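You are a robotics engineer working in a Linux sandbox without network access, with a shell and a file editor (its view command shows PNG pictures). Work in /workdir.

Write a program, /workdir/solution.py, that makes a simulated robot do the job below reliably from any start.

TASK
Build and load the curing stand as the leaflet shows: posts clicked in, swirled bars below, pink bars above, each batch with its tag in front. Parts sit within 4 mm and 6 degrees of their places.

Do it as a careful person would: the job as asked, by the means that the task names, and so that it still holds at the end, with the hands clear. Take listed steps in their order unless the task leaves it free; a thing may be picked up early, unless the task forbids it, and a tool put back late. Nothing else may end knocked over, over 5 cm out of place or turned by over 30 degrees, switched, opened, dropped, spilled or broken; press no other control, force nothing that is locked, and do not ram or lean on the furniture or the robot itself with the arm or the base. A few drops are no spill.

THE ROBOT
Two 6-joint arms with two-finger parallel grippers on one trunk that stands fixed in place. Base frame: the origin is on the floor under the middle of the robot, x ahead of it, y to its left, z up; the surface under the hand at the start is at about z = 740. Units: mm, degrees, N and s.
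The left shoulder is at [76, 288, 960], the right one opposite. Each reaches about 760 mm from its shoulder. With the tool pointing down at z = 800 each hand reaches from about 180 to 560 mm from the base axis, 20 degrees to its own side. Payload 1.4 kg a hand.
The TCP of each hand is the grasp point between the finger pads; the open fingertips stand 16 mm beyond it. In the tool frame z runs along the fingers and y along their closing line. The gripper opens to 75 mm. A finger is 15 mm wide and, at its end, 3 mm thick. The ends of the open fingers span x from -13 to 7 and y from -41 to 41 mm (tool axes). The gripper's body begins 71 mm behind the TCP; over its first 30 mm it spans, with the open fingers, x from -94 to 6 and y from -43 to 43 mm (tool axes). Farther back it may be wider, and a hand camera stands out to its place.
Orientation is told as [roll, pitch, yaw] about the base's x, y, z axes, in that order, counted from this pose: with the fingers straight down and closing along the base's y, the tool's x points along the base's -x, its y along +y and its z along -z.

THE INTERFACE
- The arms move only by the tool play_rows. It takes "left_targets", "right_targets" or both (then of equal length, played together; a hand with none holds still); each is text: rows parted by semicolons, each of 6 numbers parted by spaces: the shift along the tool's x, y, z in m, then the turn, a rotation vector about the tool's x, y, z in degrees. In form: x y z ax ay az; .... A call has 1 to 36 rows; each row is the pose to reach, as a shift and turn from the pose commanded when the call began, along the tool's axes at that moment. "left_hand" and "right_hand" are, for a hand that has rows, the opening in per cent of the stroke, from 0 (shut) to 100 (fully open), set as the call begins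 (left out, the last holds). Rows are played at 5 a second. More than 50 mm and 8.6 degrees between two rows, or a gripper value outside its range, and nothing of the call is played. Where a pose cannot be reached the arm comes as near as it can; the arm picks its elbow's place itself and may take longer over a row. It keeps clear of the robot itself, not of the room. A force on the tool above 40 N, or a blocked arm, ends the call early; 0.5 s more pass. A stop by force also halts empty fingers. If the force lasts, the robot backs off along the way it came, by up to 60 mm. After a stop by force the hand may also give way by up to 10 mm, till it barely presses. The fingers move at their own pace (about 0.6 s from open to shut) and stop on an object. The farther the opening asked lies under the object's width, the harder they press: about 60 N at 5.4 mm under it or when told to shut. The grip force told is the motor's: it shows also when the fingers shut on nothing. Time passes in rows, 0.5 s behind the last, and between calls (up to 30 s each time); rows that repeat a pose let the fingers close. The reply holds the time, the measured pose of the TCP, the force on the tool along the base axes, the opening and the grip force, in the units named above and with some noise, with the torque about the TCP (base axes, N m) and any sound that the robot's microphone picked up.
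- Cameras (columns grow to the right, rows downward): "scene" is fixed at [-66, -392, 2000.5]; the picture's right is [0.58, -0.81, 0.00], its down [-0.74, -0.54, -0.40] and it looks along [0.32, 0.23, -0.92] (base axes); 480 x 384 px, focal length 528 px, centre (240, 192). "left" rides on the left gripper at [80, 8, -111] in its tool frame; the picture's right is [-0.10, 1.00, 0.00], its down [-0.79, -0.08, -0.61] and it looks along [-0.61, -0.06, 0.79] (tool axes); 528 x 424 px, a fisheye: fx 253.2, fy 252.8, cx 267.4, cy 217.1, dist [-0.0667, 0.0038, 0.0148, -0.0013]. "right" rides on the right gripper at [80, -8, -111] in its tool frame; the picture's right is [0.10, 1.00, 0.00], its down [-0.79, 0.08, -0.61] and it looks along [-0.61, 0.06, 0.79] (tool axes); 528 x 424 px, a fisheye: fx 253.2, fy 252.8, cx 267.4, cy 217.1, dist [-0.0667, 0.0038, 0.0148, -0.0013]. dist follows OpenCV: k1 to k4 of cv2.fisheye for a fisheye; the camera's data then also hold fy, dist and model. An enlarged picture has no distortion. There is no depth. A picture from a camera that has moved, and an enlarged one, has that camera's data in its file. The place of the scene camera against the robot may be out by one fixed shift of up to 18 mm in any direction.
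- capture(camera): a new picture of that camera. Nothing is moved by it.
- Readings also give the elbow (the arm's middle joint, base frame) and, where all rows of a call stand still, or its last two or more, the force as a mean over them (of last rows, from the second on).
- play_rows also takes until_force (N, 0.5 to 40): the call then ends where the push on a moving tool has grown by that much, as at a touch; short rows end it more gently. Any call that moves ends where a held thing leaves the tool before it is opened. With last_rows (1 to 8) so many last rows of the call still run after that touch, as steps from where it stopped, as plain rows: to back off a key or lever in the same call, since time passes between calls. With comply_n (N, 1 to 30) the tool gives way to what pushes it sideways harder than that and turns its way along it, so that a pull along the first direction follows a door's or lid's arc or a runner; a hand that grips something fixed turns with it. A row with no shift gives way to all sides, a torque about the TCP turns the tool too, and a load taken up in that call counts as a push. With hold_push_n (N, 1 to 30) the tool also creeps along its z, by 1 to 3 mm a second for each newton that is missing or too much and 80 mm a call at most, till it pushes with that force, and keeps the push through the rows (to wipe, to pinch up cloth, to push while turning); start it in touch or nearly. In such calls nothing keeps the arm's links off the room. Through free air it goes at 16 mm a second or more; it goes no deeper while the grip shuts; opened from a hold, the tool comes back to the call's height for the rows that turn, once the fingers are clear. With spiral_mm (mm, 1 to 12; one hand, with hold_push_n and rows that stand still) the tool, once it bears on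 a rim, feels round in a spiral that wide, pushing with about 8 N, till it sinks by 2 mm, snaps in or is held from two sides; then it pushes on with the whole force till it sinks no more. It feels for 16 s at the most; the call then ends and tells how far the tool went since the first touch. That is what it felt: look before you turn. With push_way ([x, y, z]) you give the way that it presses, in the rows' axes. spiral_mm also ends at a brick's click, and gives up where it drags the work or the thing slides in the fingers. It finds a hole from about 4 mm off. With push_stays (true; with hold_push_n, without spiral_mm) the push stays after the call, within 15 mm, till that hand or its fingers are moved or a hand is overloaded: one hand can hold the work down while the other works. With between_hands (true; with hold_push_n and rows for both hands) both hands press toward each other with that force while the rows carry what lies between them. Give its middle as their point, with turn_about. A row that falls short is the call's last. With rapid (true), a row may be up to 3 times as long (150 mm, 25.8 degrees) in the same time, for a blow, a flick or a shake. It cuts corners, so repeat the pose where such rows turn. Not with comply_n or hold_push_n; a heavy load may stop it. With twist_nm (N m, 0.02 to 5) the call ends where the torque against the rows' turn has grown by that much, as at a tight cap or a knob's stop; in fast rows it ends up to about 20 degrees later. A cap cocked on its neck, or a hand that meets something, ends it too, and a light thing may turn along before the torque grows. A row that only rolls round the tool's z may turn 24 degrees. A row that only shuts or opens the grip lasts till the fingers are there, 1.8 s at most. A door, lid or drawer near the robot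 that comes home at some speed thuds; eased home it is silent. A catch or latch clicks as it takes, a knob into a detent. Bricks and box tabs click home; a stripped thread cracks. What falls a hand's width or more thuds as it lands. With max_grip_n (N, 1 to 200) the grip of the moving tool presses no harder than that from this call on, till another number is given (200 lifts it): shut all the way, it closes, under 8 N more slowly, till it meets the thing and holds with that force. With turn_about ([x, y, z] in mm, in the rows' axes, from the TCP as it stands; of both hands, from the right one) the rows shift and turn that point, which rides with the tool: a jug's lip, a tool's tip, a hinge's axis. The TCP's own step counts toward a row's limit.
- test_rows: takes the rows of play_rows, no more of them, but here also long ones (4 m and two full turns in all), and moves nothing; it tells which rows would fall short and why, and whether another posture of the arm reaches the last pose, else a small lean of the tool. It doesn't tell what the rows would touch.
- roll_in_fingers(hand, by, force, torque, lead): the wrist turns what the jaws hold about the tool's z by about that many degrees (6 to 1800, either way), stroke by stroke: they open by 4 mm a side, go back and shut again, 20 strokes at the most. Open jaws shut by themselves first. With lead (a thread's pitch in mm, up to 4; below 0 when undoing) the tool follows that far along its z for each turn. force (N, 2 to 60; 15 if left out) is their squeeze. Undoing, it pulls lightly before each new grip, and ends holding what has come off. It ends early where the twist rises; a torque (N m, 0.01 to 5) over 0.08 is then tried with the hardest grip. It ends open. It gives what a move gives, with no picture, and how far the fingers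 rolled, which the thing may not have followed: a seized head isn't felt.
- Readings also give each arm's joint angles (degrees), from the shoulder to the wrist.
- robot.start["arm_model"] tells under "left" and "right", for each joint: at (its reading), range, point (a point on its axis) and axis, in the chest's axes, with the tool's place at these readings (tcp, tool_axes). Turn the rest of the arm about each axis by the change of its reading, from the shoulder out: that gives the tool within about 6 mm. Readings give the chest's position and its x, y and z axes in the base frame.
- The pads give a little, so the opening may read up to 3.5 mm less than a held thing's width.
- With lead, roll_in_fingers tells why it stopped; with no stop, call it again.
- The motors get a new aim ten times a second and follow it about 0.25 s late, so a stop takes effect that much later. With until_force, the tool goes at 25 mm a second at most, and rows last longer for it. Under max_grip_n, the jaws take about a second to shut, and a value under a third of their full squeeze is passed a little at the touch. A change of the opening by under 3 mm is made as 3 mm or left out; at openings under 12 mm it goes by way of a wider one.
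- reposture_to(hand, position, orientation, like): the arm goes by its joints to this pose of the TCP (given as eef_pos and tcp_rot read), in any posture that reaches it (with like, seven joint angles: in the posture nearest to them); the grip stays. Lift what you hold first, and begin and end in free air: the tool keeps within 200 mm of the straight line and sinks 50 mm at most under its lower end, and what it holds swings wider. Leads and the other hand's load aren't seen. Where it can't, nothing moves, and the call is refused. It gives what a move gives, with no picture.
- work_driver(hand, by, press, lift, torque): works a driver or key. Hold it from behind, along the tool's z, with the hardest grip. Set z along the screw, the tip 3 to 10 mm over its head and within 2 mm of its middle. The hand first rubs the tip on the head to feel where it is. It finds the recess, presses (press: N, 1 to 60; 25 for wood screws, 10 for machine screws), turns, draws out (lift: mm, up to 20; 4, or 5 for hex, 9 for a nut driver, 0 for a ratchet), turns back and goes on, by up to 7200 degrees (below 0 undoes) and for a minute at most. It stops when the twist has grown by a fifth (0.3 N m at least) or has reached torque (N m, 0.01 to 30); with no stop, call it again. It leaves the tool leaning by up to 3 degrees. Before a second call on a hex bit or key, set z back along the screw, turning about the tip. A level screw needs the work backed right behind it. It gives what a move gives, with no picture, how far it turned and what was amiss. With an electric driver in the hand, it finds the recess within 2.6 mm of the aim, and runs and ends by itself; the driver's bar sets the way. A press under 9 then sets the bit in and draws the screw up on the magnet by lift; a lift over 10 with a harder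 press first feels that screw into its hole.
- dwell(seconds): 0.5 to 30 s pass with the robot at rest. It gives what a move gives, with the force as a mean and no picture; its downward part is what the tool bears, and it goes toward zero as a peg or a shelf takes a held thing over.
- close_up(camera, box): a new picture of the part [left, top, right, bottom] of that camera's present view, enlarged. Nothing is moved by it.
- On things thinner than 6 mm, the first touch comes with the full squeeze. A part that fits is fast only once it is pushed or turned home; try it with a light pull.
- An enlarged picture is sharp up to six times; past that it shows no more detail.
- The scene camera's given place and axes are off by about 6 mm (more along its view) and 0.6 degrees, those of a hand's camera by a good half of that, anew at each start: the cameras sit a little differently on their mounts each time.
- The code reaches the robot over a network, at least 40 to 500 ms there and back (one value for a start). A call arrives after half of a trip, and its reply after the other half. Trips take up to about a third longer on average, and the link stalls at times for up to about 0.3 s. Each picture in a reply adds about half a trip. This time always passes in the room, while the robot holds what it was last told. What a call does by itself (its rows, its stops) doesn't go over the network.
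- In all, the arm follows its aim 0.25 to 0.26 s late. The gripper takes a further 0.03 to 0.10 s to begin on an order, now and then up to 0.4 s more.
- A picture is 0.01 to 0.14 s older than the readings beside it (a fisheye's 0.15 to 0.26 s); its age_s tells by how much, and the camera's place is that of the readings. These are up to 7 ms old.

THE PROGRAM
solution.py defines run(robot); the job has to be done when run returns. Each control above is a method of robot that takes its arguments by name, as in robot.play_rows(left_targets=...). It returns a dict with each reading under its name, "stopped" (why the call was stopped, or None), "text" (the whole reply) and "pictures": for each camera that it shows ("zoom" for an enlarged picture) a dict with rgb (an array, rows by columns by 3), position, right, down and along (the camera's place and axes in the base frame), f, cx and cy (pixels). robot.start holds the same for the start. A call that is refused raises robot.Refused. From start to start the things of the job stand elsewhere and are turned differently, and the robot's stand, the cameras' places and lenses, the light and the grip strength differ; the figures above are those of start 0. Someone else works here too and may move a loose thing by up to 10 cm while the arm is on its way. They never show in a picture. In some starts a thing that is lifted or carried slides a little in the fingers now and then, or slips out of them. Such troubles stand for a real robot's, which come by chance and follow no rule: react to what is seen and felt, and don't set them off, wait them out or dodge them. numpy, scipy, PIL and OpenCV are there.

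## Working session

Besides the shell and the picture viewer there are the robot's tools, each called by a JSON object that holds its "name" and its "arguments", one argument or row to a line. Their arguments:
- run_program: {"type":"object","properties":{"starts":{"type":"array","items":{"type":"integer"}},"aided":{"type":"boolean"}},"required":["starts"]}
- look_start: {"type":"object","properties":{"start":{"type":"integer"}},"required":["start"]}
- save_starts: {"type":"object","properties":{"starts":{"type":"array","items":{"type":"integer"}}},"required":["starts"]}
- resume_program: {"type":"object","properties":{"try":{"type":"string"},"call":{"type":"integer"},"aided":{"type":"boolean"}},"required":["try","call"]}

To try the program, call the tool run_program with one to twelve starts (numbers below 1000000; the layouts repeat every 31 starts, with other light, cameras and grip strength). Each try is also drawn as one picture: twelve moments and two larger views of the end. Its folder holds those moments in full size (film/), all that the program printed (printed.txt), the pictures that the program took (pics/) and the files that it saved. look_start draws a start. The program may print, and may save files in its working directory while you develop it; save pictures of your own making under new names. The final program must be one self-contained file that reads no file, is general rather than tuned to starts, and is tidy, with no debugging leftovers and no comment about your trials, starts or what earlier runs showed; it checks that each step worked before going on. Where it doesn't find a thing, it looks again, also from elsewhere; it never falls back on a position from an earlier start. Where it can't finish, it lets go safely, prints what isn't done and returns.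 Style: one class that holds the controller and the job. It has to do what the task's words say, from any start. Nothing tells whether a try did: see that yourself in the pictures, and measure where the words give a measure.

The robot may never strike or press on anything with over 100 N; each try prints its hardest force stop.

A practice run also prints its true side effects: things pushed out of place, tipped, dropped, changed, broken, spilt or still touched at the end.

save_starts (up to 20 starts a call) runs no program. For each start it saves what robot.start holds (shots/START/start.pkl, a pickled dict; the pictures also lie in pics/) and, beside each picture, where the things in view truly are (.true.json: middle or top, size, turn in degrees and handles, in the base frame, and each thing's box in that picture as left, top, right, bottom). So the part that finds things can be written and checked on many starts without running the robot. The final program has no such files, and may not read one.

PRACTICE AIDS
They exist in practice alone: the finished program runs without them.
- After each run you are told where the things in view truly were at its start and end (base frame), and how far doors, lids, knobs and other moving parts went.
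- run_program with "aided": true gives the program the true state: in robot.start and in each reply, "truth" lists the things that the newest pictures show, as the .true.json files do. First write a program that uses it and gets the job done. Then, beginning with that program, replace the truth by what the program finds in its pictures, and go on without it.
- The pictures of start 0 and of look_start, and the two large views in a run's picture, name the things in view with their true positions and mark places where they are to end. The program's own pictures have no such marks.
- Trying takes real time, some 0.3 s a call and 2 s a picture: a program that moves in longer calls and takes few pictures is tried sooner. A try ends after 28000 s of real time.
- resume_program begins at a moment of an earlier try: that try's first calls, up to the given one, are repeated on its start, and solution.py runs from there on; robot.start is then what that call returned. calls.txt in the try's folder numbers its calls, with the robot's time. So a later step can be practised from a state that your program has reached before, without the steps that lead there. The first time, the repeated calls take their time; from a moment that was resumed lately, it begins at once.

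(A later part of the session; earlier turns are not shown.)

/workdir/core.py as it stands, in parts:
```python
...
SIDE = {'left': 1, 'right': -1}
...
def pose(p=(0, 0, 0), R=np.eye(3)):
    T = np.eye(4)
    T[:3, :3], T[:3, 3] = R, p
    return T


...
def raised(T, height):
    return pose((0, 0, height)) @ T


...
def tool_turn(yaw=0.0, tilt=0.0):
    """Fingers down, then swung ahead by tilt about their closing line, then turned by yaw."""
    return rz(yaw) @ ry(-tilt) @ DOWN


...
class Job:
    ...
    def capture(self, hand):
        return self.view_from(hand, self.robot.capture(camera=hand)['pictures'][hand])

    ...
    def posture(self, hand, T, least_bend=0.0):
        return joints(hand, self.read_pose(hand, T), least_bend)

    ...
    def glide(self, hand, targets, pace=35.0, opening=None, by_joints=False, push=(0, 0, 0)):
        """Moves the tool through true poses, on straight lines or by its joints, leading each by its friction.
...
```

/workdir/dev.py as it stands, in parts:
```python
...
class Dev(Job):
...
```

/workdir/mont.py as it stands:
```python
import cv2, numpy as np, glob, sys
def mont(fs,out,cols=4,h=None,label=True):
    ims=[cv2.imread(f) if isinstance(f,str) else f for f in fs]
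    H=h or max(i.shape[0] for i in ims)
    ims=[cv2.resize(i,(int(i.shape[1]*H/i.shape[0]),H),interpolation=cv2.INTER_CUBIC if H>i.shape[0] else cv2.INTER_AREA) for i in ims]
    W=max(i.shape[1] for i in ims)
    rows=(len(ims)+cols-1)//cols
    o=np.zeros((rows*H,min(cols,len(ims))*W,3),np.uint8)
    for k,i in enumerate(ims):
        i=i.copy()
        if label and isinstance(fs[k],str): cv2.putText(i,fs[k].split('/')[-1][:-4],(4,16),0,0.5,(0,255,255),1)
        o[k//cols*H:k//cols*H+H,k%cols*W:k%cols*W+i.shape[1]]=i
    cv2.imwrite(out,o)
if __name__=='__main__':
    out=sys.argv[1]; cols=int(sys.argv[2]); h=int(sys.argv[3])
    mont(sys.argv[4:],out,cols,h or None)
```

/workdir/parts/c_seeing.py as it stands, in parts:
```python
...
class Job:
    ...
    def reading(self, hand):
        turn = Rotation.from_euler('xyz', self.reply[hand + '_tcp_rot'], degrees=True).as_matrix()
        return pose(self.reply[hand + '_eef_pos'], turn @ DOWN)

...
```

```bash
cd /workdir && cat parts/a_geometry.py && sed -n 1,110p parts/c_seeing.py
```

```text
"""Builds and loads the soap curing stand in the leaflet's order.

The hand cameras fit outline models of the parts.  A Kalman filter learns from these fits how far
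each arm truly is from its readings, and every part is steered to its seat by sight.
Units are mm, degrees and N; poses are 4 x 4 matrices in the base frame.
"""
import re
from collections import Counter
from contextlib import suppress
from functools import lru_cache
from itertools import islice, product
from types import SimpleNamespace as Bag

import cv2
import numpy as np
from scipy.spatial.transform import Rotation

TABLE = 740.0
SIDE = {'left': 1, 'right': -1}
DOWN = np.diag([-1.0, 1.0, -1.0])
JOINT_LOW, JOINT_HIGH = np.array([-120, -60, 30, -86, -84, -115]), np.array([120, 110, 165, 86, 84, 115])


# ---------------------------------------------------------------- poses and arm geometry

def rx(a):
    c, s = np.cos(np.radians(a)), np.sin(np.radians(a))
    return np.array([[1, 0, 0], [0, c, -s], [0, s, c]])


def ry(a):
    c, s = np.cos(np.radians(a)), np.sin(np.radians(a))
    return np.array([[c, 0, s], [0, 1, 0], [-s, 0, c]])


def rz(a):
    c, s = np.cos(np.radians(a)), np.sin(np.radians(a))
    return np.array([[c, -s, 0], [s, c, 0], [0, 0, 1]])


def pose(p=(0, 0, 0), R=np.eye(3)):
    T = np.eye(4)
    T[:3, :3], T[:3, 3] = R, p
    return T


def inv(T):
    return pose(-T[:3, :3].T @ T[:3, 3], T[:3, :3].T)


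def apply(T, points):
    return np.asarray(points, float) @ T[:3, :3].T + T[:3, 3]


def nudged(T, step):
    """T shifted, and turned about its own origin, by a step given in the outer frame's axes."""
    return pose(T[:3, 3] + step[:3], Rotation.from_rotvec(step[3:], degrees=True).as_matrix() @ T[:3, :3])


def offset(A, B):
    """The step that nudges A to B."""
    return np.r_[B[:3, 3] - A[:3, 3], Rotation.from_matrix(B[:3, :3] @ A[:3, :3].T).as_rotvec(degrees=True)]


def riding(arm):
    """The matrix that turns a body's step into the step of a point at arm from its origin."""
    rows = np.eye(6)
    rows[:3, 3:] = np.radians(np.cross(arm, np.eye(3)))
    return rows


def raised(T, height):
    return pose((0, 0, height)) @ T


def heading(T):
    return np.degrees(np.arctan2(T[1, 0], T[0, 0]))


def unit(v):
    return v / (np.linalg.norm(v, axis=-1, keepdims=True) + 1e-12)


def tool_turn(yaw=0.0, tilt=0.0):
    """Fingers down, then swung ahead by tilt about their closing line, then turned by yaw."""
    return rz(yaw) @ ry(-tilt) @ DOWN


def shoulder(hand):
    return np.array([60.0, 300.0 * SIDE[hand], 960.0])


def chain(hand, q):
    """The tool's pose and the Jacobian (mm and degrees per degree) at the six joint angles q."""
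    A = rz(q[0])
    B = A @ ry(q[1])
    C = B @ ry(q[2] - 90)
    D = C @ ry(q[3] - 90)
    R = D @ rx(q[4]) @ rz(q[5]) @ DOWN
    links = [shoulder(hand), A @ [20, 0, 0], B @ [0, 0, 264], C @ [245, 0, 60], D @ [0, 0, -74], np.zeros(3)]
    points = np.cumsum(links, 0)
    tcp = points[-1] + R @ [44, 0, 166.3]
    axes = np.array([A[:, 2], A[:, 1], A[:, 1], A[:, 1], D[:, 0], -R[:, 2]])
    return pose(tcp, R), np.c_[np.radians(np.cross(axes, tcp - points)), axes].T


def joints(hand, T, least_bend=0.0):
    """The joint angles that bring the tool to T, or as near as an arm with that bend at the elbow comes."""
    R = T[:3, :3]
    wrist = T[:3, 3] - R @ [44, 0, 166.3] - shoulder(hand)
    swing = np.degrees(np.arctan2(wrist[1], wrist[0]))
    M = rz(-swing) @ R @ DOWN
    pitch = np.degrees(np.arctan2(M[0, 2], M[2, 2]))
    v = rz(-swing) @ wrist + ry(pitch) @ [0, 0, 74] - [20, 0, 0]
    upper, fore = 264.0, np.hypot(245, 60)
    bend = np.arccos(np.clip((v[0] ** 2 + v[2] ** 2 - upper ** 2 - fore ** 2) / (2 * upper * fore), -1, 1))
    bend = max(bend, np.radians(least_bend))
    lift = np.degrees(np.arctan2(v[0], v[2]) - np.arctan2(fore * np.sin(bend), upper + fore * np.cos(bend)))
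    elbow = np.degrees(bend + np.arctan2(60, 245))
    return np.array([swing, lift, elbow, pitch + 180 - lift - elbow,
                     np.degrees(np.arcsin(-M[1, 2])), np.degrees(np.arctan2(M[1, 0], M[1, 1]))])


def friction(q):
    """Degrees by which each joint trails its command; the shoulder's share grows with its load."""
    reach = 20 + 264 * np.sin(np.radians(q[1])) + 252 * np.sin(np.radians(q[1] + q[2] - 14))
    return np.array([0.36, 0.25 + 0.0026 * reach, 0.9, 0.78, 0.68, 0.6])


def joint_margin(q):
    """Degrees left to the nearest end of a joint's useful range; those of a nearly straight elbow count half."""
    return min(((q - JOINT_LOW) / [1, 1, 2, 1, 1, 1]).min(), (JOINT_HIGH - q).min())


# ---------------------------------------------------------------- the controller and the job

# What the filter holds for an arm: joint offsets, their change with reach and height, a shift of the
# shoulder, a turn of the tool, and a rest that holds only near the latest picture.
ARM_SPREAD = np.r_[0.7, [2.0] * 5, [0.3] * 6, 2, 2, 3, [0.3] * 3, [1.3] * 3, [0.3] * 3]
ARM_STATES = len(ARM_SPREAD)
ASTRAY = np.array([7, 7, 5, 0.5, 0.5, 0.5])             # how far a stretched or hindered arm may be off besides
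LYING = np.array([1, 1, 0.003, 0.001, 0.001, 0.2])      # relative freedom of a thing on a level support
MAP_STEP = 2.0
STIFFNESS = np.array([80, 80, 80, 12, 12, 12])          # of the joints, in N m per radian
PULSE_GAIN = 0.6        # a pulse moves a joint by this share of what it asks beyond the friction
LOST_AIM = np.diag(np.array([3, 3, 3, 0.7, 0.7, 0.7]) ** 2)     # doubt about the commanded pose at the start or after a stop
MOUNT_DOUBT = np.diag(np.array([3.5, 3, 4, 0.25, 0.25, 0.25]) ** 2)       # about a camera's place on its hand
REACHES = (22, 5, 4, 3, 2, 2, 2)        # pixels scanned in the rounds of a fit; the first is a rough search

REST = {hand: pose((300, 420 * SIDE[hand], 970), DOWN) for hand in SIDE}
# How a part is handled:
#   width, weight, foot     its width between the fingers, its weight, how far its underside lies below its origin
#   height, force           where in its frame it is gripped, and how hard
#   clear, depth, room      how far the fingers rise to clear it, how deep it sits, the room wanted round the fingers
#   slack                   the miss allowed over its seat
#   spread, play            how far it may be off when seen anew where it stood, and in the fingers
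#   ahead, stride           how far it draws back toward the shoulder as it lands; the steps in which its seat is sought
#   narrow                  whether its seat takes enlarged pictures; in these it may be off by fine, or by one of the mixups
BAR_STYLE = Bag(width=28, weight=1.3, height=13, force=30, clear=42, depth=9, foot=BAR[2], room=4,
                slack=np.array([0.9, 0.7, 2.5, 1.5, 1.2, 0.6]), spread=np.array([2.5, 2.5, 0.75, 0.25, 0.25, 2]),
                play=np.array([2, 0.4, 3, 0.4, 2.5, 0.4]), ahead=1.8, stride=(2.0, 1.2, 1.2), narrow=False)
TAG_STYLE = Bag(width=50, weight=0, height=13, force=15, clear=34, depth=12, foot=TAG[2], room=2.5,
                slack=np.array([0.3, 0.35, 2.5, 1.5, 1.5, 0.5]), spread=np.array([1.5, 1.5, 0.3, 0.3, 0.5, 1.5]),
                play=np.array([0.03, 0.4, 3, 1.5, 2.5, 0.4]), ahead=0.45, stride=(0.35, 0.5, 1.0),
                fine=np.array([0.03, 0.3, 0.3, 1.5, 1, 1.5]), mixups=[(0, 0, 2.3), (0, 0, -2.3)], narrow=True)
FACE_STYLE = Bag(**{**vars(TAG_STYLE), 'width': 3, 'force': 10, 'room': 4})      # a tag held by its faces, not by its edges
PARKED_STYLE = Bag(**{**vars(TAG_STYLE), 'spread': np.array([1.5, 1.5, 2, 0.3, 0.5, 1.5])})      # a tag far from any landmark
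FLAT_STYLE = Bag(**{**vars(BAR_STYLE), 'width': 60, 'height': 8, 'clear': 45, 'foot': BAR[1]})
TALL_STYLE = Bag(**{**vars(BAR_STYLE), 'height': 24, 'clear': 45, 'foot': BAR[0]})
SHELF_STYLE = Bag(width=16, weight=2.0, height=14, force=200, clear=30, depth=PEG_UP, foot=0, room=1.5,
                  slack=np.array([0.45, 0.45, 2.5, 0.6, 1.2, 0.2]), spread=None,
                  play=np.array([2, 0.5, 2.5, 1, 2.5, 0.5]), ahead=0, stride=(0.6, 0.8, 0.25), narrow=False)
POST_STYLE = Bag(width=16, weight=0.15, height=POST_BODY - 18, force=200, clear=60, depth=PEG_DOWN, foot=PEG_DOWN, room=4,
                 slack=np.array([0.6, 0.5, 2.5, 1.5, 1.5, 4]), spread=np.array([1.0, 1.0, 0.2, 0.1, 0.1, 0.01]),
                 play=np.array([0.03, 0.4, 3, 0.3, 0.25, 0.01]), ahead=0, stride=(0.7, 0.9, 0),
                 fine=np.array([0.03, 0.3, 0.3, 0.3, 0.25, 0.01]), mixups=[(0, 0, 0), (5, 0, 0), (-5, 0, 0)], narrow=True)
STYLES = {**{posture + soap: style for soap in SOAPS for posture, style in zip(POSTURES, (BAR_STYLE, FLAT_STYLE, TALL_STYLE))},
          'swirl tag': TAG_STYLE, 'rose tag': TAG_STYLE, 'post': POST_STYLE,
          'bottom shelf': SHELF_STYLE, 'green shelf': SHELF_STYLE}
# The share of its outline that has to be borne out for a part to count as seen.
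PROOF = {'swirled bar': 0.7, 'pink bar': 0.66, 'swirl tag': 0.7, 'rose tag': 0.66, 'post': 0.55,
         'bottom shelf': 0.66, 'green shelf': 0.66}
PARTS = {'swirled bar': 6, 'swirl tag': 1, 'post': 4, 'green shelf': 1, 'pink bar': 6, 'rose tag': 1}
BATCH = dict(zip(SIDE, SOAPS))
# What a plan is asked for, in turn: so much reach and so much room to spare, with grasps that are so awkward.
DEMANDS = ((8, 8, 0), (5, 5, 0), (5, 2.5, 0), (4, 4, 1), (6, 2, 0), (6, 2, 1), (2.5, 2.5, 0), (2, 2, 1), (2, 2, 2),
           (0.5, 0.5, 0), (0.5, 0.5, 1), (0.5, 0.5, 2))
OPENINGS = np.array([8, 10, 13, 16, 20, 24])            # beyond a part's width
GRASP_SLACK = np.array([1.0, 1.0, 2.0, 1.5, 1.5, 1.2])
POST_LEAN, POST_SHORT = 15.0, 0.8       # a post lands leaning ahead by this angle, this far short of the hole's middle
# Where a seat is sought, in strides along x, along y and round z.
SEARCH = np.array([(0, 0, 0), (1, 0, 0), (-1, 0, 0), (0, 0, 1), (0, 0, -1), (2, 0, 0), (-2, 0, 0), (0, 1, 0), (0, -1, 0),
                   (1, -1, 1), (-1, 1, -1), (1, 1, -1), (-1, -1, 1)])
CAGE = 7.0              # an opening within which a tag is free but cannot topple
HOVER = 4.0             # height over a seat's mouth at which a part is lined up


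class Trouble(Exception):
    """A step did not work out; missing is the part, if any, that has to be looked for."""

    def __init__(self, message, missing=None):
        super().__init__(message)
        self.missing = missing


class Job:
    def __init__(self, robot):
        self.robot, self.reply = robot, robot.start
        self.aim = {hand: self.reading(hand) for hand in SIDE}
        self.nominal_mount = {hand: inv(self.reading(hand)) @ self.camera_pose(robot.start['pictures'][hand])
                              for hand in SIDE}
        self.mount = dict(self.nominal_mount)
        self.last_look = dict(self.aim)
        self.aim_doubt = {hand: LOST_AIM for hand in SIDE}
        self.stickiness = {hand: np.array([0.2, 0.05, 0, 0, 0, 0.05]) for hand in SIDE}
        self.parts, self.task = [], Bag(hand='right')
        self.bottom, self.green, self.rack = self.marks = [
            self.new_part(kind) for kind in ('bottom shelf', 'green shelf', 'rack')]
        self.table = Bag(T=None, number=len(self.marks))
        self.cov = np.diag(np.r_[ARM_SPREAD, ARM_SPREAD, np.zeros(6 * len(self.marks) + 6)] ** 2)
        self.state = np.zeros(len(self.cov))
        self.keep_out = [(np.eye(4), np.array([((0, -2000, 0), (2000, 2000, TABLE - 1))]))]

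    def new_part(self, kind, T=None):
        """T is the part's pose, grip its pose in the hand that holds it, seat its pose on the base that carries it.

        Its origin is the base and seat that it was taken from; failed lists the grasps that did not work."""
        self.parts.append(Bag(kind=kind, style=STYLES.get(kind), T=T, hand=None, grip=None, base=None, seat=None,
                              origin=None, stripes=None, failed=[], done=False, number=len(self.parts)))
        return self.parts[-1]

    # ------------------------------------------------------------ where the hands truly are

    def reading(self, hand):
        turn = Rotation.from_euler('xyz', self.reply[hand + '_tcp_rot'], degrees=True).as_matrix()
        return pose(self.reply[hand + '_eef_pos'], turn @ DOWN)

    def angles(self, hand):
        swing, lift, _, elbow, pitch, sway, roll = self.reply[hand + '_joint angles']
        return np.array([-SIDE[hand] * swing, lift, elbow, pitch, SIDE[hand] * (sway - 90), SIDE[hand] * roll])

    def opening(self, hand):
        return self.reply[hand + '_opening']
```

```bash
cd /workdir && cat parts/d_moving.py; cat dev.py; cat whole.py; cat mkres.sh; cat fb.py; cat bench.py
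```

```text
    # ------------------------------------------------------------ moving

    def note(self, *words):
        pass

    def play(self, hand, aims, opening=None, **options):
        """Commands the tool through the poses, one to a row; False where the robot stopped on the way.

        Poses that would graze the trunk are shifted ahead, the farther the more often the robot has balked at them."""
        skin_points = hand_points(round(max(self.opening(hand), opening or 0)))
        if opening is not None:
            options[hand + '_hand'] = float(np.clip(opening / 0.75, 0, 100))
        aims, berth = list(aims), 1.0
        for _ in range(len(aims) // 12 + 6):
            path = [self.aim[hand]]
            while aims and len(path) <= 36:
                step = offset(path[-1], aims[0])
                share = 1 / (int(max(np.linalg.norm(step[:3]) / 38, np.linalg.norm(step[3:]) / 8.3)) + 1)
                aim = aims.pop(0) if share == 1 else nudged(path[-1], share * step)
                path.append(pose((intrusion(apply(aim, skin_points), berth), 0, 0)) @ aim)
            rows = [offset(np.eye(4), inv(path[0]) @ aim) * [1e-3, 1e-3, 1e-3, 1, 1, 1] for aim in path[1:]]
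            options[hand + '_targets'] = ';'.join(' '.join('%.5f' % v for v in row) for row in rows)
            self.reply = self.robot.play_rows(**options)
            short = re.search(r'out of reach.*?row (\d+)', self.reply['text'])
            way = np.linalg.norm(offset(path[0], path[-1]) * [1, 1, 1, 3, 3, 3])
            self.aim[hand], self.aim_doubt[hand] = path[-1], self.aim_doubt[hand] + LOST_AIM * (0.002 + way / 4000)
            if short or self.reply['stopped']:
                self.aim[hand], self.aim_doubt[hand] = self.reading(hand), 4 * LOST_AIM
            if 'heard' in self.reply['text'] or self.reply['stopped']:  # dev
                self.note('STOP', self.reply['stopped'], [l for l in self.reply['text'].split('\n') if 'heard' in l], self.opening(hand))
            self.check_hold(hand)
            if self.reply['stopped']:
                return False
            if short:
                self.note('SHORT', len(path) - 1, [l[55:] for l in self.reply['text'].split('\n') if 'out of reach' in l])
                self.renew_aim(hand)
                aims, berth = path[int(short[1]) + 2:] + aims, min(berth + 1.5, 4)
            if not aims:
                break
        return True

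    def renew_aim(self, hand):
        """Commands the pose that the arm has, so that the commanded pose is known again after a row has fallen short."""
        with suppress(self.robot.Refused):
            self.robot.reposture_to(hand=hand, position=self.reply[hand + '_eef_pos'],
                                    orientation=self.reply[hand + '_tcp_rot'], like=self.reply[hand + '_joint angles'])
            self.aim_doubt[hand] = LOST_AIM / 4

    def check_hold(self, hand):
        part = self.held(hand)
        if part and (self.opening(hand) < 0.5 * part.style.width or 'left the tool' in (self.reply['stopped'] or '')):
            part.T, part.hand = self.true_pose(hand) @ part.grip, None
            raise Trouble('the %s slipped out' % part.kind, part)

    def posture(self, hand, T, least_bend=0.0):
        return joints(hand, self.read_pose(hand, T), least_bend)

    def aim_for(self, hand, q, lead=0.0, push=(0, 0, 0)):
        """The command, led by some degrees, under which the arm rests at q and pushes so with the foot of its load."""
        part, (T, J), torque = self.held(hand), chain(hand, q), 0
        if part:
            style = part.style
            arm = T[:3, :3] @ apply(part.grip, (0, 0, -style.foot))
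            torque = (np.degrees(J[:3].T) @ np.add(push, (0, 0, style.weight)) + J[3:].T @ np.cross(arm, push)) / 1000
        return chain(hand, q + lead + np.degrees(torque / STIFFNESS))[0]

    def correct_aim(self, hand, lack, scatter):
        """Learns where the commanded pose truly is from the degrees by which joints fell short of their places."""
        H, P = np.linalg.inv(chain(hand, self.angles(hand))[1]), self.aim_doubt[hand]
        gain = P @ H.T @ np.linalg.inv(H @ P @ H.T + np.diag(scatter ** 2))
        change = gain @ lack
        change /= max(np.abs(change / np.sqrt(P.diagonal())).max() / 2.5, 1)
        self.aim[hand], self.aim_doubt[hand] = nudged(self.aim[hand], -change), P - gain @ H @ P

    def glide(self, hand, targets, pace=35.0, opening=None, by_joints=False, push=(0, 0, 0)):
        """Moves the tool through true poses, on straight lines or by its joints, leading each by its friction.

        The joints turn slowly on short ways, which lead close to things, since they do not all lag alike."""
        corners = [self.reading(hand)] + [self.read_pose(hand, T) for T in targets]
        mark, sense, aims = joints(hand, corners[0]), np.zeros(6), []
        for A, B in zip(corners, corners[1:]):
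            step, a, b = offset(A, B), joints(hand, A), joints(hand, B)
            rate = 1.3 if not by_joints else 7 if np.linalg.norm(step[:2]) > 60 else 3.5
            n = int(1.5 * max(np.linalg.norm(step[:3]) / pace, np.linalg.norm(step[3:]) / 6, np.abs(b - a).max() / rate)) + 2
            for u in np.minimum(np.arange(1, n + 2) / n, 1):
                u = u * u * (3 - 2 * u)
                q = a + u * (b - a) if by_joints else joints(hand, nudged(A, step * u))
                moved = np.abs(q - mark) > 0.06
                sense, mark = np.where(moved, np.sign(q - mark), sense), np.where(moved, q, mark)
                aims.append(self.aim_for(hand, q, sense * friction(q), push))
        arrived = self.play(hand, aims, opening)
        self.note('glide', hand, offset(corners[-1], self.reading(hand)), 'q', q, q - self.angles(hand), sense)
        if arrived and by_joints and 'out of reach' not in self.reply['text']:
            self.correct_aim(hand, q - self.angles(hand), np.where(sense, 0.2, 0.8))
        return arrived

    def misses(self, hand, goal, tip, swing):
        """The miss of a point of the tool from its place in the read pose goal, and the joints' effect on it.

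        With swing the sideways miss is taken from the arc that the shoulder alone would describe."""
        now, J = self.reading(hand), chain(hand, self.angles(hand))[1]
        rows = riding(now[:3, :3] @ tip)
        arc = rows[:3] @ J[:, 1]
        rows[:2] -= swing * np.outer(arc[:2] / arc[2], rows[2])
        return rows @ offset(now, goal), rows @ J

    def pulse(self, hand, step):
        """Turns the joints by a small step with a short pulse, after which friction holds them."""
        q = self.angles(hand)
        pulse = np.sign(step) * (friction(q) + self.stickiness[hand]) + step / PULSE_GAIN
        if not self.play(hand, [self.aim_for(hand, q, pulse)] * 2 + [self.aim_for(hand, q + step)]):
            return False
        lack = (q + step - self.angles(hand)) / PULSE_GAIN
        self.pulsed(hand, q, step, pulse)
        self.correct_aim(hand, lack, np.where(step, 0.3 + 0.5 * np.abs(step), 1.5))
        self.stickiness[hand] = np.clip(self.stickiness[hand] + 0.25 * np.clip(lack * np.sign(step), -0.4, 0.4), -0.4, 0.6)
        return True

    def shoulder_turn(self, hand, q, height):
        """The step of the joints that lifts the tool by the shoulder alone."""
        return np.eye(6)[1] * height / chain(hand, q)[1][2, 1]

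    def trim(self, hand, T, slack, tip=PAD, swing=False, pulses=20):
        """Pulses the joints until the tool is at a true pose.

        All joints make the rough steps; the light ones of the wrist make the fine ones."""
        goal = self.read_pose(hand, T)
        trace = []  # dev
        for _ in range(pulses):
            miss, J = self.misses(hand, goal, tip, swing)
            share = np.abs(miss) / slack
            trace.append('%.1f%s' % (share.max(), 'xyzrpw'[share.argmax()]))  # dev
            if share.max() < 1:
                break
            if share[2:5].max() > 1 or np.abs(miss[:2]).max() > 2.2:
                J = J / [[1.5], [1.5], [2], [0.5], [0.5], [0.5]]
                step = np.linalg.solve(J.T @ J + 0.3 * np.eye(6), J.T @ (miss / [1.5, 1.5, 2, 0.5, 0.5, 0.5]))
                step[np.abs(step) < 0.15] = 0
                trace[-1] += '*'  # dev
            else:
                step = np.r_[0, 0, 0, np.linalg.solve(J[[0, 1, 5], 3:], (miss * (share > 0.6))[[0, 1, 5]])]
                step[np.abs(step) < 0.3 * np.abs(step).max()] = 0
            if not self.pulse(hand, step / max(np.abs(step).max() / 1.5, 1)):
                break
        self.note('trim', hand, ' '.join(trace), offset(goal, self.reading(hand)), 'st', self.stickiness[hand])

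    def pulsed(self, *a):
        pass

    def swung(self, hand, T, height):
        """The true pose that lies so much higher than T by a turn of the shoulder alone."""
        q = self.posture(hand, T)
        return self.true_pose(hand, chain(hand, q + self.shoulder_turn(hand, q, height))[0])

    def swing(self, hand, height):
        """Raises or lowers the tool by the shoulder alone: friction holds the other joints, so the way is exact."""
        q = self.angles(hand)
        turn = self.shoulder_turn(hand, q, height)
        lead = np.sign(turn) * friction(q)
        return self.play(hand, [self.aim_for(hand, q, lead + u * turn) for u in (0.3, 0.55, 0.75, 0.9, 1, 1)])

    def press(self, hand, q, forces):
        """Pushes straight down from the posture q with one force after the other."""
        return self.play(hand, [self.aim_for(hand, q, push=(0, 0, -force)) for force in forces])

    def set_fingers(self, hand, opening, force=None):
        options = {} if force is None else {'max_grip_n': force}
        self.play(hand, [self.aim[hand]] * (2 if opening else 6), opening, **options)

    # ------------------------------------------------------------ finding a way

    def reaches(self, hand, T, margin=6.0):
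        return joint_margin(self.posture(hand, T)) >= margin

    def obstacles(self, but=None):
        return solids([(part.T, HULLS[part.kind]) for part in self.parts
                       if part.T is not None and part.hand is None and part is not but] + self.keep_out)

    def neighbours(self, part):
        """All obstacles to a part but the table, which comes last."""
        return tuple(values[:-1] for values in self.obstacles(part))

    def clearance(self, hand, T, carried, obstacles, berth=0.0):
        """How far points carried by the tool at T stay from the obstacles, and from a berth round the robot."""
        points = apply(T, carried)
        room = gap(points, obstacles)
        return min(room, gap(apply(self.read_pose(hand, T), carried), ROBOT) - berth) if points[:, 0].min() < 210 else room

    def route(self, hand, start, goal, carried, obstacles):
        """The corners of a clear and low way by the joints from start to goal; None if there is none.

        It passes higher than a bar stands and keeps 14 mm from everything, except near its ends."""
        ends = [(T[:3, 3], min(self.clearance(hand, T, carried, obstacles) - 2.5, 1.5)) for T in (start, goal)]

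        def tool_at(q):
            return self.true_pose(hand, chain(hand, q)[0])

        def passable(a, b):
            step = offset(tool_at(a), tool_at(b))
            n = int(max(np.linalg.norm(step[:3]) / 10, np.linalg.norm(step[3:]) / 4)) + 1
            for k in sorted(range(1, n + 1), key=lambda k: k % 4):
                T = tool_at(a + (b - a) * k / n)
                needed = min(14, *(least + 0.2 * np.linalg.norm(T[:2, 3] - p[:2]) for p, least in ends))
                if self.clearance(hand, T, carried, obstacles) < needed:
                    return False
            return True

        def lifts(T, height):
            """Postures over T at a height: straight up, or leaning or drawn aside, as far as the arm reaches.

            The shoulder had best turn plainly one way on the descent, or its friction is not foreseen."""
            outward, low = unit((T[:3, 3] - shoulder(hand)) * [1, 1, 0]), self.posture(hand, T)
            ahead, lean = np.eye(6)[0], np.r_[0, 0, 0, np.cross(outward, [0, 0, 1])]
            for step in (0 * lean, 15 * lean, 30 * ahead, -30 * ahead, 30 * lean, 15 * lean - 40 * ahead, 70 * ahead):
                q = self.posture(hand, nudged(raised(T, max(height - T[2, 3], 0)), step), 24).clip(JOINT_LOW, JOINT_HIGH)
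                plain = np.r_[q[0], low[1] - 4, q[2:]]
                if height > T[2, 3] + 20 and abs(low[1] - q[1]) < 4 and passable(low, plain):
                    yield plain
                if passable(low, q):
                    yield q

        heights = [start[2, 3], goal[2, 3]]
        if np.linalg.norm(offset(start, goal)[:2]) > 40:
            heights += [TABLE + 2 * BAR[2] + 10 - (carried @ T[2, :3]).min() for T in (start, goal)]
        for height in np.arange(min(max(heights), 1000), 1030, 20):
            ups = list(islice(lifts(start, height), 3))
            for down in islice(lifts(goal, height), 3 if ups else 0):
                for up in ups:
                    if passable(up, down):
                        corners = [start, tool_at(up), tool_at(down), goal]
                        return [B for A, B in zip(corners, corners[1:]) if np.abs(offset(A, B)).max() > 1] or [goal]
        return None

    def held(self, hand):
        return next((part for part in self.parts if part.hand == hand), None)

    @staticmethod
    def loaded_hand(part, grip):
        """Points on the skin of the hand and of the part that it holds."""
        return np.vstack([hand_points(part.style.width)] + [apply(grip, skin(low, high, 14)) for low, high in BOXES[part.kind]])

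    def travel(self, hand, goal, opening=None):
        """Takes the tool, with what it holds, round everything to a true pose."""
        other = 'left' if hand == 'right' else 'right'
        if np.linalg.norm(self.true_pose(other)[:3, 3] - REST[other][:3, 3]) > 40 and goal is not REST[hand]:
            self.travel(other, REST[other])
        if opening and opening < self.opening(hand) - 3:
            self.set_fingers(hand, opening)
        part = self.held(hand)
        carried = self.loaded_hand(part, part.grip) if part else hand_points(opening or round(self.opening(hand)))
        corners = self.route(hand, self.true_pose(hand), goal, carried, self.obstacles())
        if corners is None:
            raise Trouble('the %s hand finds no clear way' % hand)
        if not self.glide(hand, corners, 30 if part else 40, opening, by_joints=True):
            raise Trouble('the %s hand was stopped: %s' % (hand, self.reply['stopped']))
"""development wrapper: logs, overlays, checkpoints"""
import pickle,glob,time,os,traceback
import numpy as np
np.set_printoptions(precision=2,suppress=True,linewidth=220)
import core
from core import *
LOG=open('log.txt','w')
class Proxy:
    def __init__(s,r): s._r=r; s.n=0; s.start=r.start; s.Refused=r.Refused; s.truth=None
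    def __getattr__(s,k):
        f=getattr(s._r,k)
        def g(**kw):
            s.n+=1; r=f(**kw)
            if 'truth' in r: s.truth=r['truth']
            return r
        return g
def fmt(x):
    if isinstance(x,dict): return ' '.join(f'{k[0]}{fmt(v)}' for k,v in x.items())
    if isinstance(x,(float,np.floating)): return '%.2f'%x
    if isinstance(x,(np.ndarray,list,tuple)):
        try: return '['+' '.join('%.1f'%v if abs(v)>=3 else '%.2f'%v for v in np.ravel(x))+']'
        except Exception: return str(x)
    return str(x)
def draw(j,v,sc=2,extra=()):
    im=np.clip(v.image[:,:,::-1],0,255).astype(np.uint8); im=cv2.resize(im,None,fx=sc,fy=sc,interpolation=cv2.INTER_CUBIC)
    for p,T in [(p,j.pose_in(v,p)) for p in j.parts if p.T is not None]+list(extra):
        rows=j.showing(v,p,T)
        if not len(rows): continue
        w=borne_out(j.scan(v,rows,T,2)[0])
        for u,ww in zip(pixels_of(v,apply(T,rows[:,:3])),w):
            x,y=((u+.5)*sc).astype(int); im[max(y-1,0):y+1,max(x-1,0):x+1]=(255,0,0) if ww>.4 else (0,0,255)
    return im
class Dev(Job):
    def __init__(s,robot):
        s.pend=None; s.rec=[]
        super().__init__(Proxy(robot))
    def note(s,*w): print(s.robot.n,'%.0f'%s.reply['t'],*[fmt(x) for x in w],file=LOG,flush=True)
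    def flush(s):
        if s.pend is not None:
            v,n=s.pend; s.pend=None
            cv2.imwrite('o%04d.jpg'%n,draw(s,v))
            rec=dict(vars(v)); rec['lens']={k:x for k,x in v.lens.items() if k!='rgb'}; rec['image']=np.clip(v.image,0,255).astype(np.uint8)
            pickle.dump((rec,s.snapshot()),open('v%04d.pkl'%n,'wb'))
    def view_from(s,h,pic):
        s.flush(); v=super().view_from(h,pic); s.pend=(v,s.robot.n); return v
    def play(s,*a,**k):
        s.flush(); return super().play(*a,**k)
    def register(s,v,g=None,least=0.3):
        pre=s.true_pose(v.hand,v.read); super().register(v,g,least); s.note('look',v.hand,v.tool[:3,3],'jump',offset(pre,v.tool),v.support)
    def snapshot(s):
        d={k:v for k,v in vars(s).items() if k not in('robot','pend','rec')}; d['reply']={k:v for k,v in s.reply.items() if k!='pictures'}; return d
    def checkpoint(s,name):
        s.flush(); pickle.dump(s.snapshot(),open('ck%04d_%s.pkl'%(s.robot.n,name),'wb')); s.note('CHECKPOINT',name)
    @classmethod
    def restore(cls,robot,path):
        s=cls.__new__(cls); vars(s).update(pickle.load(open(path,'rb'))); s.pend=None; s.robot=Proxy(robot); s.defaults(); s.robot.n=int(os.path.basename(path)[2:6]); return s
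    def zoomed(s,v,part,T,base,under):
        im=np.clip(v.image[:,:,::-1],0,255).astype(np.uint8).copy()
        for p,X in ((part,T),(base,under))[:2-(base is s.table)]:
            rows=s.showing(v,p,X)
            if len(rows):
                for u,w in zip(pixels_of(v,apply(X,rows[:,:3])),borne_out(s.scan(v,rows,X,2)[0])): im[int(u[1]+.5),int(u[0]+.5)]=(255,255,0) if w>.4 else (0,0,255)
        cv2.imwrite('z%04d.png'%s.robot.n,im)
        rec=dict(vars(v)); rec['lens']={k:x for k,x in v.lens.items() if k!='rgb'}; rec['image']=np.clip(v.image,0,255).astype(np.uint8); rec['partT']=T; rec['under']=under
        pickle.dump((rec,s.snapshot()),open('v%04d.pkl'%s.robot.n,'wb'))
    def pulsed(s,h,q,step,pulse): s.note('  pulse',step,s.angles(h)-q)
    def defaults(s):
        for p in s.parts: vars(p).setdefault('failed',[]); vars(p).setdefault('origin',None); p.style=STYLES.get(p.kind)
        for k,v in dict(aim_doubt={hand: 4*LOST_AIM for hand in SIDE},stickiness={hand: np.array([0.15, 0.05, 0, 0, 0, 0]) for hand in SIDE}).items():
            if not hasattr(s,k): setattr(s,k,v)
def guarded(j,f):
    try: f()
    except Exception: traceback.print_exc(file=LOG); LOG.flush(); print(traceback.format_exc().split('\n')[-2][-150:])
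    j.flush(); j.checkpoint('end')
_d=Dev.defaults
def defaults(s):
    _d(s); s.keep_out.sort(key=lambda k: k[1][0,1,2]==TABLE-1)
    for p in s.parts: p.origin=p.origin or (s.table,pose((0,0,30)))
Dev.defaults=defaults
import sys; sys.path.insert(0,'/workdir')
from dev import *
def run(robot):
    j=Dev(robot); guarded(j,j.work)
#!/bin/sh
# mkres.sh CKPATH 'python statement using j' : writes a resume wrapper as solution.py
cat > solution.py <<EOF
import sys; sys.path.insert(0,'/workdir')
from dev import *
def run(robot):
    j=Dev.restore(robot,'/workdir/runs/$1.pkl')
    def go():
        $2
    guarded(j,go)
EOF
import sys,pickle,time; sys.path.insert(0,'/workdir')
from ld import *
def ck(p):
    j=Job.__new__(Job); vars(j).update(pickle.load(open('/workdir/runs/'+p+'.pkl','rb'))); [(vars(p).setdefault('failed',[]),vars(p).setdefault('origin',None),setattr(p,'style',STYLES.get(p.kind))) for p in j.parts]; j.keep_out.sort(key=lambda k: k[1][0,1,2]==TABLE-1); return j
if __name__=='__main__':
  for p,kind in (('039_start99/ck0664_trouble','pink bar'),('039_start95/ck0164_swirled_bar','swirled bar')):
    j=ck(p); log=[]; j.note=lambda *w: log.append(w)
    bar=[b for b in j.of_kind(kind) if not b.done][0]; T0=bar.T.copy(); print(p,T0[:3,3],heading(T0))
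    for h in SIDE: print(h,offset(j.read_pose(h,pose(T0[:3,3],DOWN)),pose(T0[:3,3],DOWN)))
    for yaw in (-110,-90,-70):
        out=[]
        for x in (173,177,181,186):
            j.set_at(bar,j.table,pose((x,*T0[1:3,3]),rz(yaw))); t=time.time()
            pl=j.next_bar(j.green if kind=='pink bar' else j.bottom,kind)
            w=log[-1] if pl else None
            out.append('%d:'%x+('%s t%.0f l%d %s o%d s%.1f'%(w[3][0],w[8],w[10],w[12].round(),w[14],w[16]) if pl else 'NONE')+' (%.0fs)'%(time.time()-t))
        print(yaw,' | '.join(out),flush=True)
"""practice only: lets tags fall"""
import sys; sys.path.insert(0,'/workdir')
from dev import *
class Bench(Dev):
    drop=None
    def play(s,hand,aims,opening=None,**k):
        part=s.held(hand); aims=list(aims)
        if s.drop is not None and part and 'tag' in part.kind and len(aims)>18 and s.drop[0]==part.kind:
            d=s.drop[1]; s.drop=None; n=int(d) if d>=1 else int(d*len(aims))
            super().play(hand,aims[:n]); s.note('DROP',part.kind,n,len(aims),(s.true_pose(hand)@part.grip)[:3,3])
            super().play(hand,aims[n:n+3],part.style.width+10); s.set_fingers(hand,0)
        return super().play(hand,aims,opening,**k)
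    def when(s):
        if not hasattr(s,'rng'): s.rng=np.random.default_rng(int(abs(s.robot.start['left_eef_pos'][0]*1000+s.robot.start['pictures']['left']['rgb'].sum()))%2**31)
        return 5 if s.rng.random()<0.6 else s.rng.uniform(0.25,0.9)
```

```bash
cd /workdir && cat > solution.py <<'EOF'
def run(robot):
    print(robot.start['text'][:1500])
    robot.capture(camera='right'); robot.capture(camera='scene')
EOF
```

```text
(no output)
```

{"name": "resume_program", "arguments": {
  "try": "070_start224",
  "call": 540
}}

```text
start 224: the program ran to its end; ended at 901 s after 2 calls; force stops 0; side effects: none; picture: runs/071_start224/film.png
truly, at the start (base frame, mm): bottom slatted shelf middle [413.0, -81.0, 748.0], turned -94.0 degrees; green-ended shelf middle [240.0, -80.0, 748.0], turned -88.0 degrees; swirled soap bar middle [211.0, 163.0, 770.0], turned -90.0 degrees; swirled soap bar middle [262.0, 151.0, 770.0], turned -94.0 degrees; swirled soap bar middle [343.0, 186.0, 770.0], turned -91.0 degrees; swirled soap bar middle [391.0, 204.0, 770.0], turned -94.0 degrees; swirled soap bar middle [446.0, 172.0, 770.0], turned -79.0 degrees; swirled soap bar middle [526.0, 193.0, 770.0], turned -77.0 degrees; batch tag middle [547.0, 79.0, 764.0], turned -94.0 degrees; rose clay soap bar middle [209.0, -362.0, 770.0], turned -104.0 degrees; rose clay soap bar middle [267.0, -352.0, 770.0], turned -95.0 degrees; rose clay soap bar middle [314.0, -323.0, 770.0], turned -90.0 degrees; rose clay soap bar middle [370.0, -334.0, 770.0], turned -88.0 degrees; rose clay soap bar middle [447.0, -346.0, 770.0], turned -92.0 degrees; rose clay soap bar middle [519.0, -315.0, 770.0], turned -112.0 degrees; batch tag middle [529.0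, -190.0, 764.0], turned -94.0 degrees
truly, at the end (base frame, mm): bottom slatted shelf middle [412.0, -81.0, 748.0], turned -94.0 degrees; green-ended shelf middle [413.0, -80.0, 851.0], turned -94.0 degrees; swirled soap bar middle [425.0, -11.0, 778.0], turned -4.0 degrees; swirled soap bar middle [413.0, -200.0, 778.0], turned 177.0 degrees; swirled soap bar middle [416.0, -152.0, 778.0], turned 177.0 degrees; swirled soap bar middle [420.0, -107.0, 778.0], turned -4.0 degrees; swirled soap bar middle [421.0, -57.0, 778.0], turned -4.0 degrees; swirled soap bar middle [429.0, 38.0, 778.0], turned -4.0 degrees; batch tag middle [356.0, -76.0, 763.0], turned -94.0 degrees; rose clay soap bar middle [169.0, -347.0, 754.0], turned -100.0 degrees; rose clay soap bar middle [428.0, 38.0, 880.0], turned 177.0 degrees; rose clay soap bar middle [314.0, -323.0, 770.0], turned -90.0 degrees; rose clay soap bar middle [370.0, -334.0, 770.0], turned -88.0 degrees; rose clay soap bar middle [447.0, -346.0, 770.0], turned -92.0 degrees; rose clay soap bar middle [519.0, -315.0, 770.0], turned -112.0 degrees; batch tag middle [349.0, 161.0, 758.0], turned -89.0 degrees
t: 900.4
left_eef_pos: [301.8, 424.2, 969.2]
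left_tcp_rot: [-1.4, 0.2, 6.9]
left_wrist_force: [-0.6, -0.5, 0.6]
left_wrist_torque: [0.0, -0.02, -0.03]
left_opening: 24.7
left_grip_force: 0.1
left_joint angles: [-25.1, 9.6, 0.0, 96.7, 74.3, 88.8, -18.2]
left_elbow: [118.0, 327.2, 1219.9]
right_eef_pos: [220.7, -358.8, 880.9]
right_tcp_rot: [-2.9, -29.1, -103.4]
right_wrist_force: [0.4, -0.1, -0.4]
right_wrist_torque: [-0.02, 0.0, -0.03]
right_opening: 0.0
right_grip_force: 37.8
right_joint angles: [-6.3, -14.1, 0.0, 140.0, 61.3, 118.4, 99.7]
right_elbow: [16.0, -295.0, 1216.2]
right joints allow a turn about the tool's z of: [10.0, -240.0]
chest position: [0.2, 0.0, 959.8]
chest axes: [[1.0, 0.0, 0.0], [0.0, 1.0, 0.0], [0.0, 0.0, 1.0]]
stopped in row 9 (right hand): the held thing left the tool; the commanded pose is now the measured one
```

```bash
cd /workdir && sed -n 110,200p parts/c_seeing.py && cat > solution.py <<'EOF'
import sys; sys.path.insert(0,'/workdir')
from dev import *
def run(robot):
    st=dict(robot.start); st['pictures']={h:robot.capture(camera=h)['pictures'][h] for h in SIDE}
    class R:
        start=st; Refused=robot.Refused
        def __getattr__(s,k): return getattr(robot,k)
    j=Dev(R()); h='right'
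    def go():
        tool=pose((186,-347,768+16),tool_turn(0,-10))
        print(j.posture(h,tool))
        j.glide(h,[pose((260,-350,900),tool_turn(0,-10))],by_joints=True)
        j.glide(h,[raised(tool,20)],10); j.capture(h); print(j.reading(h)[:3,3])
        j.glide(h,[raised(tool,-8)],6); j.capture(h); print(j.reading(h)[:3,3],j.reply['right_wrist_force'])
        j.glide(h,[pose((25,0,-8))@tool],6); j.capture(h); print(j.reading(h)[:3,3],j.reply['right_wrist_force'])
        j.glide(h,[pose((50,0,-8))@tool],6); j.capture(h); print(j.reading(h)[:3,3],j.reply['right_wrist_force'])
        j.glide(h,[pose((50,0,40))@tool],6); j.capture(h)
    try: go()
    except Exception: print(traceback.format_exc())
EOF
```

```text
        return self.reply[hand + '_opening']

    @staticmethod
    def camera_pose(picture):
        u, _, vt = np.linalg.svd(np.c_[picture['right'], picture['down'], picture['along']])
        return pose(picture['position'], u @ vt)

    def arm_states(self, hand):
        return np.arange(ARM_STATES) + ARM_STATES * (hand == 'right')

    def mark_states(self, mark):
        return np.arange(6) + 2 * ARM_STATES + 6 * mark.number

    def error_rows(self, hand, read):
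        """The matrix that turns the filter's state into the step from a read pose to the true one."""
        J = chain(hand, joints(hand, read))[1]
        reach = (np.hypot(*(read[:2, 3] - shoulder(hand)[:2])) - 400) / 150
        rows = np.zeros((6, len(self.state)))
        rows[:, self.arm_states(hand)] = np.c_[J, J[:, 1:4] * reach, J[:, 1:4] * (read[2, 3] - 900) / 100,
                                               np.eye(6)[:, :3], np.eye(6)[:, 3:] @ read[:3, :3], np.eye(6)]
        return rows

    def true_pose(self, hand, read=None):
        read = self.reading(hand) if read is None else read
        return nudged(read, self.error_rows(hand, read) @ self.state)

    def read_pose(self, hand, T):
        """What the arm reads when the tool is truly at T."""
        read = T
        for _ in range(3):
            read = nudged(read, offset(self.true_pose(hand, read), T))
        return read

    def doubt(self, mark, spread, afresh=False):
        """Widens the filter's doubt about a landmark's pose; afresh drops all it knew of it."""
        k = self.mark_states(mark)
        if afresh:
            self.cov[k], self.cov[:, k] = 0, 0
        self.cov[k, k] += np.asarray(spread) ** 2

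    def pin_table(self):
        """Gives the table the frame of the bottom shelf as it lies now, so that what is learnt later moves both alike."""
        source = np.arange(len(self.state))
        source[self.mark_states(self.table)] = self.mark_states(self.bottom)
        self.table.T, self.cov = self.bottom.T, self.cov[np.ix_(source, source)]

    # ------------------------------------------------------------ seeing

    def view_from(self, hand, picture):
        gains = white_balance(picture['rgb'])
        return Bag(hand=hand, read=self.reading(hand), tool=self.true_pose(hand), mount=self.mount[hand], gains=gains,
                   opening=self.opening(hand), image=softened(picture['rgb']) * gains, lens=picture)

    def enlarged(self, view, point):
        """The view's surroundings of a point, three times as large."""
        u, v = (int(n) for n in np.clip(pixels_of(view, point), 88, np.array(view.image.shape[1::-1]) - 88))
        picture = self.robot.close_up(camera=view.hand, box=[u - 88, v - 88, u + 88, v + 88])['pictures']['zoom']
        mount = view.mount @ pose(R=(inv(self.camera_pose(view.lens)) @ self.camera_pose(picture))[:3, :3])
        return Bag(**{**vars(view), 'mount': mount, 'image': softened(picture['rgb']) * view.gains, 'lens': picture})

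    def capture(self, hand):
        return self.view_from(hand, self.robot.capture(camera=hand)['pictures'][hand])

    def look(self, hand):
        """A registered view; one that shows nothing as expected is taken again once the arm has had time to settle."""
        view = self.capture(hand)
        self.register(view)
        if max(view.support.values(), default=0) < 0.6:
            self.reply = self.robot.dwell(seconds=1)
            view = self.capture(hand)
            self.register(view)
        return view

    def calibrate(self, views):
        """Finds where a camera sits on its hand from the outline of the fingers; gives the share of it that is borne out."""
        nominal = mount = self.nominal_mount[views[0].hand]
        for reach in (30, 7, 5, 3, 2, 2, 2):
            bare = [Bag(image=view.image, lens=view.lens, tool=np.eye(4), mount=mount) for view in views]
            steps, J = map(np.concatenate, zip(*(self.scan(b, placed(inv(mount), finger_outline(view.opening)), mount, reach)
                                                 for b, view in zip(bare, views))))
            if mount is nominal:
                mount = nudged(mount, consensus(steps, -J, MOUNT_DOUBT))
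            else:
                mount = nudged(mount, improvement(steps, -J, np.linalg.inv(MOUNT_DOUBT), offset(nominal, mount))[0])
        self.mount[views[0].hand] = mount
        for view in views:
            view.mount = mount
        return borne_out(steps).mean()

    def pose_in(self, view, part):
        if part.hand is None:
```

{"name": "resume_program", "arguments": {
  "try": "070_start224",
  "call": 540
}}

```text
start 224: the program ran to its end; ended at 933 s after 14 calls; force stops 0; side effects: none; picture: runs/072_start224/film.png
truly, at the start (base frame, mm): bottom slatted shelf middle [413.0, -81.0, 748.0], turned -94.0 degrees; green-ended shelf middle [240.0, -80.0, 748.0], turned -88.0 degrees; swirled soap bar middle [211.0, 163.0, 770.0], turned -90.0 degrees; swirled soap bar middle [262.0, 151.0, 770.0], turned -94.0 degrees; swirled soap bar middle [343.0, 186.0, 770.0], turned -91.0 degrees; swirled soap bar middle [391.0, 204.0, 770.0], turned -94.0 degrees; swirled soap bar middle [446.0, 172.0, 770.0], turned -79.0 degrees; swirled soap bar middle [526.0, 193.0, 770.0], turned -77.0 degrees; batch tag middle [547.0, 79.0, 764.0], turned -94.0 degrees; rose clay soap bar middle [209.0, -362.0, 770.0], turned -104.0 degrees; rose clay soap bar middle [267.0, -352.0, 770.0], turned -95.0 degrees; rose clay soap bar middle [314.0, -323.0, 770.0], turned -90.0 degrees; rose clay soap bar middle [370.0, -334.0, 770.0], turned -88.0 degrees; rose clay soap bar middle [447.0, -346.0, 770.0], turned -92.0 degrees; rose clay soap bar middle [519.0, -315.0, 770.0], turned -112.0 degrees; batch tag middle [529.0, -190.0, 764.0], turned -94.0 degrees
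truly, at the end (base frame, mm): bottom slatted shelf middle [412.0, -81.0, 748.0], turned -94.0 degrees; green-ended shelf middle [413.0, -80.0, 851.0], turned -94.0 degrees; swirled soap bar middle [425.0, -11.0, 778.0], turned -4.0 degrees; swirled soap bar middle [413.0, -200.0, 778.0], turned 177.0 degrees; swirled soap bar middle [416.0, -152.0, 778.0], turned 177.0 degrees; swirled soap bar middle [420.0, -107.0, 778.0], turned -4.0 degrees; swirled soap bar middle [421.0, -57.0, 778.0], turned -4.0 degrees; swirled soap bar middle [429.0, 38.0, 778.0], turned -4.0 degrees; batch tag middle [356.0, -76.0, 763.0], turned -94.0 degrees; rose clay soap bar middle [173.0, -347.0, 754.0], turned -100.0 degrees; rose clay soap bar middle [428.0, 38.0, 880.0], turned 177.0 degrees; rose clay soap bar middle [314.0, -323.0, 770.0], turned -90.0 degrees; rose clay soap bar middle [370.0, -334.0, 770.0], turned -88.0 degrees; rose clay soap bar middle [447.0, -346.0, 770.0], turned -92.0 degrees; rose clay soap bar middle [519.0, -315.0, 770.0], turned -112.0 degrees; batch tag middle [349.0, 161.0, 758.0], turned -89.0 degrees
[-13.34  11.07 147.45  31.21  -2.3   13.14]
[ 186.1 -347.5  803. ]
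[ 184.8 -346.3  783.2] [1.3, -0.5, 17.8]
[ 191.8 -344.1  783.7] [-7.1, -0.4, 5.7]
[ 237.7 -346.4  775.6] [-5.5, -1.2, 1.9]
```

```bash
cd /workdir && P=runs/072_start224/pics; ls $P; python3 mont.py v/m.jpg 3 400 $(ls $P/*_right.png | tail -6)
```

```text
593_left.json
593_left.png
594_right.json
594_right.png
598_right.json
598_right.png
600_right.json
600_right.png
602_right.json
602_right.png
604_right.json
604_right.png
606_right.json
606_right.png
```

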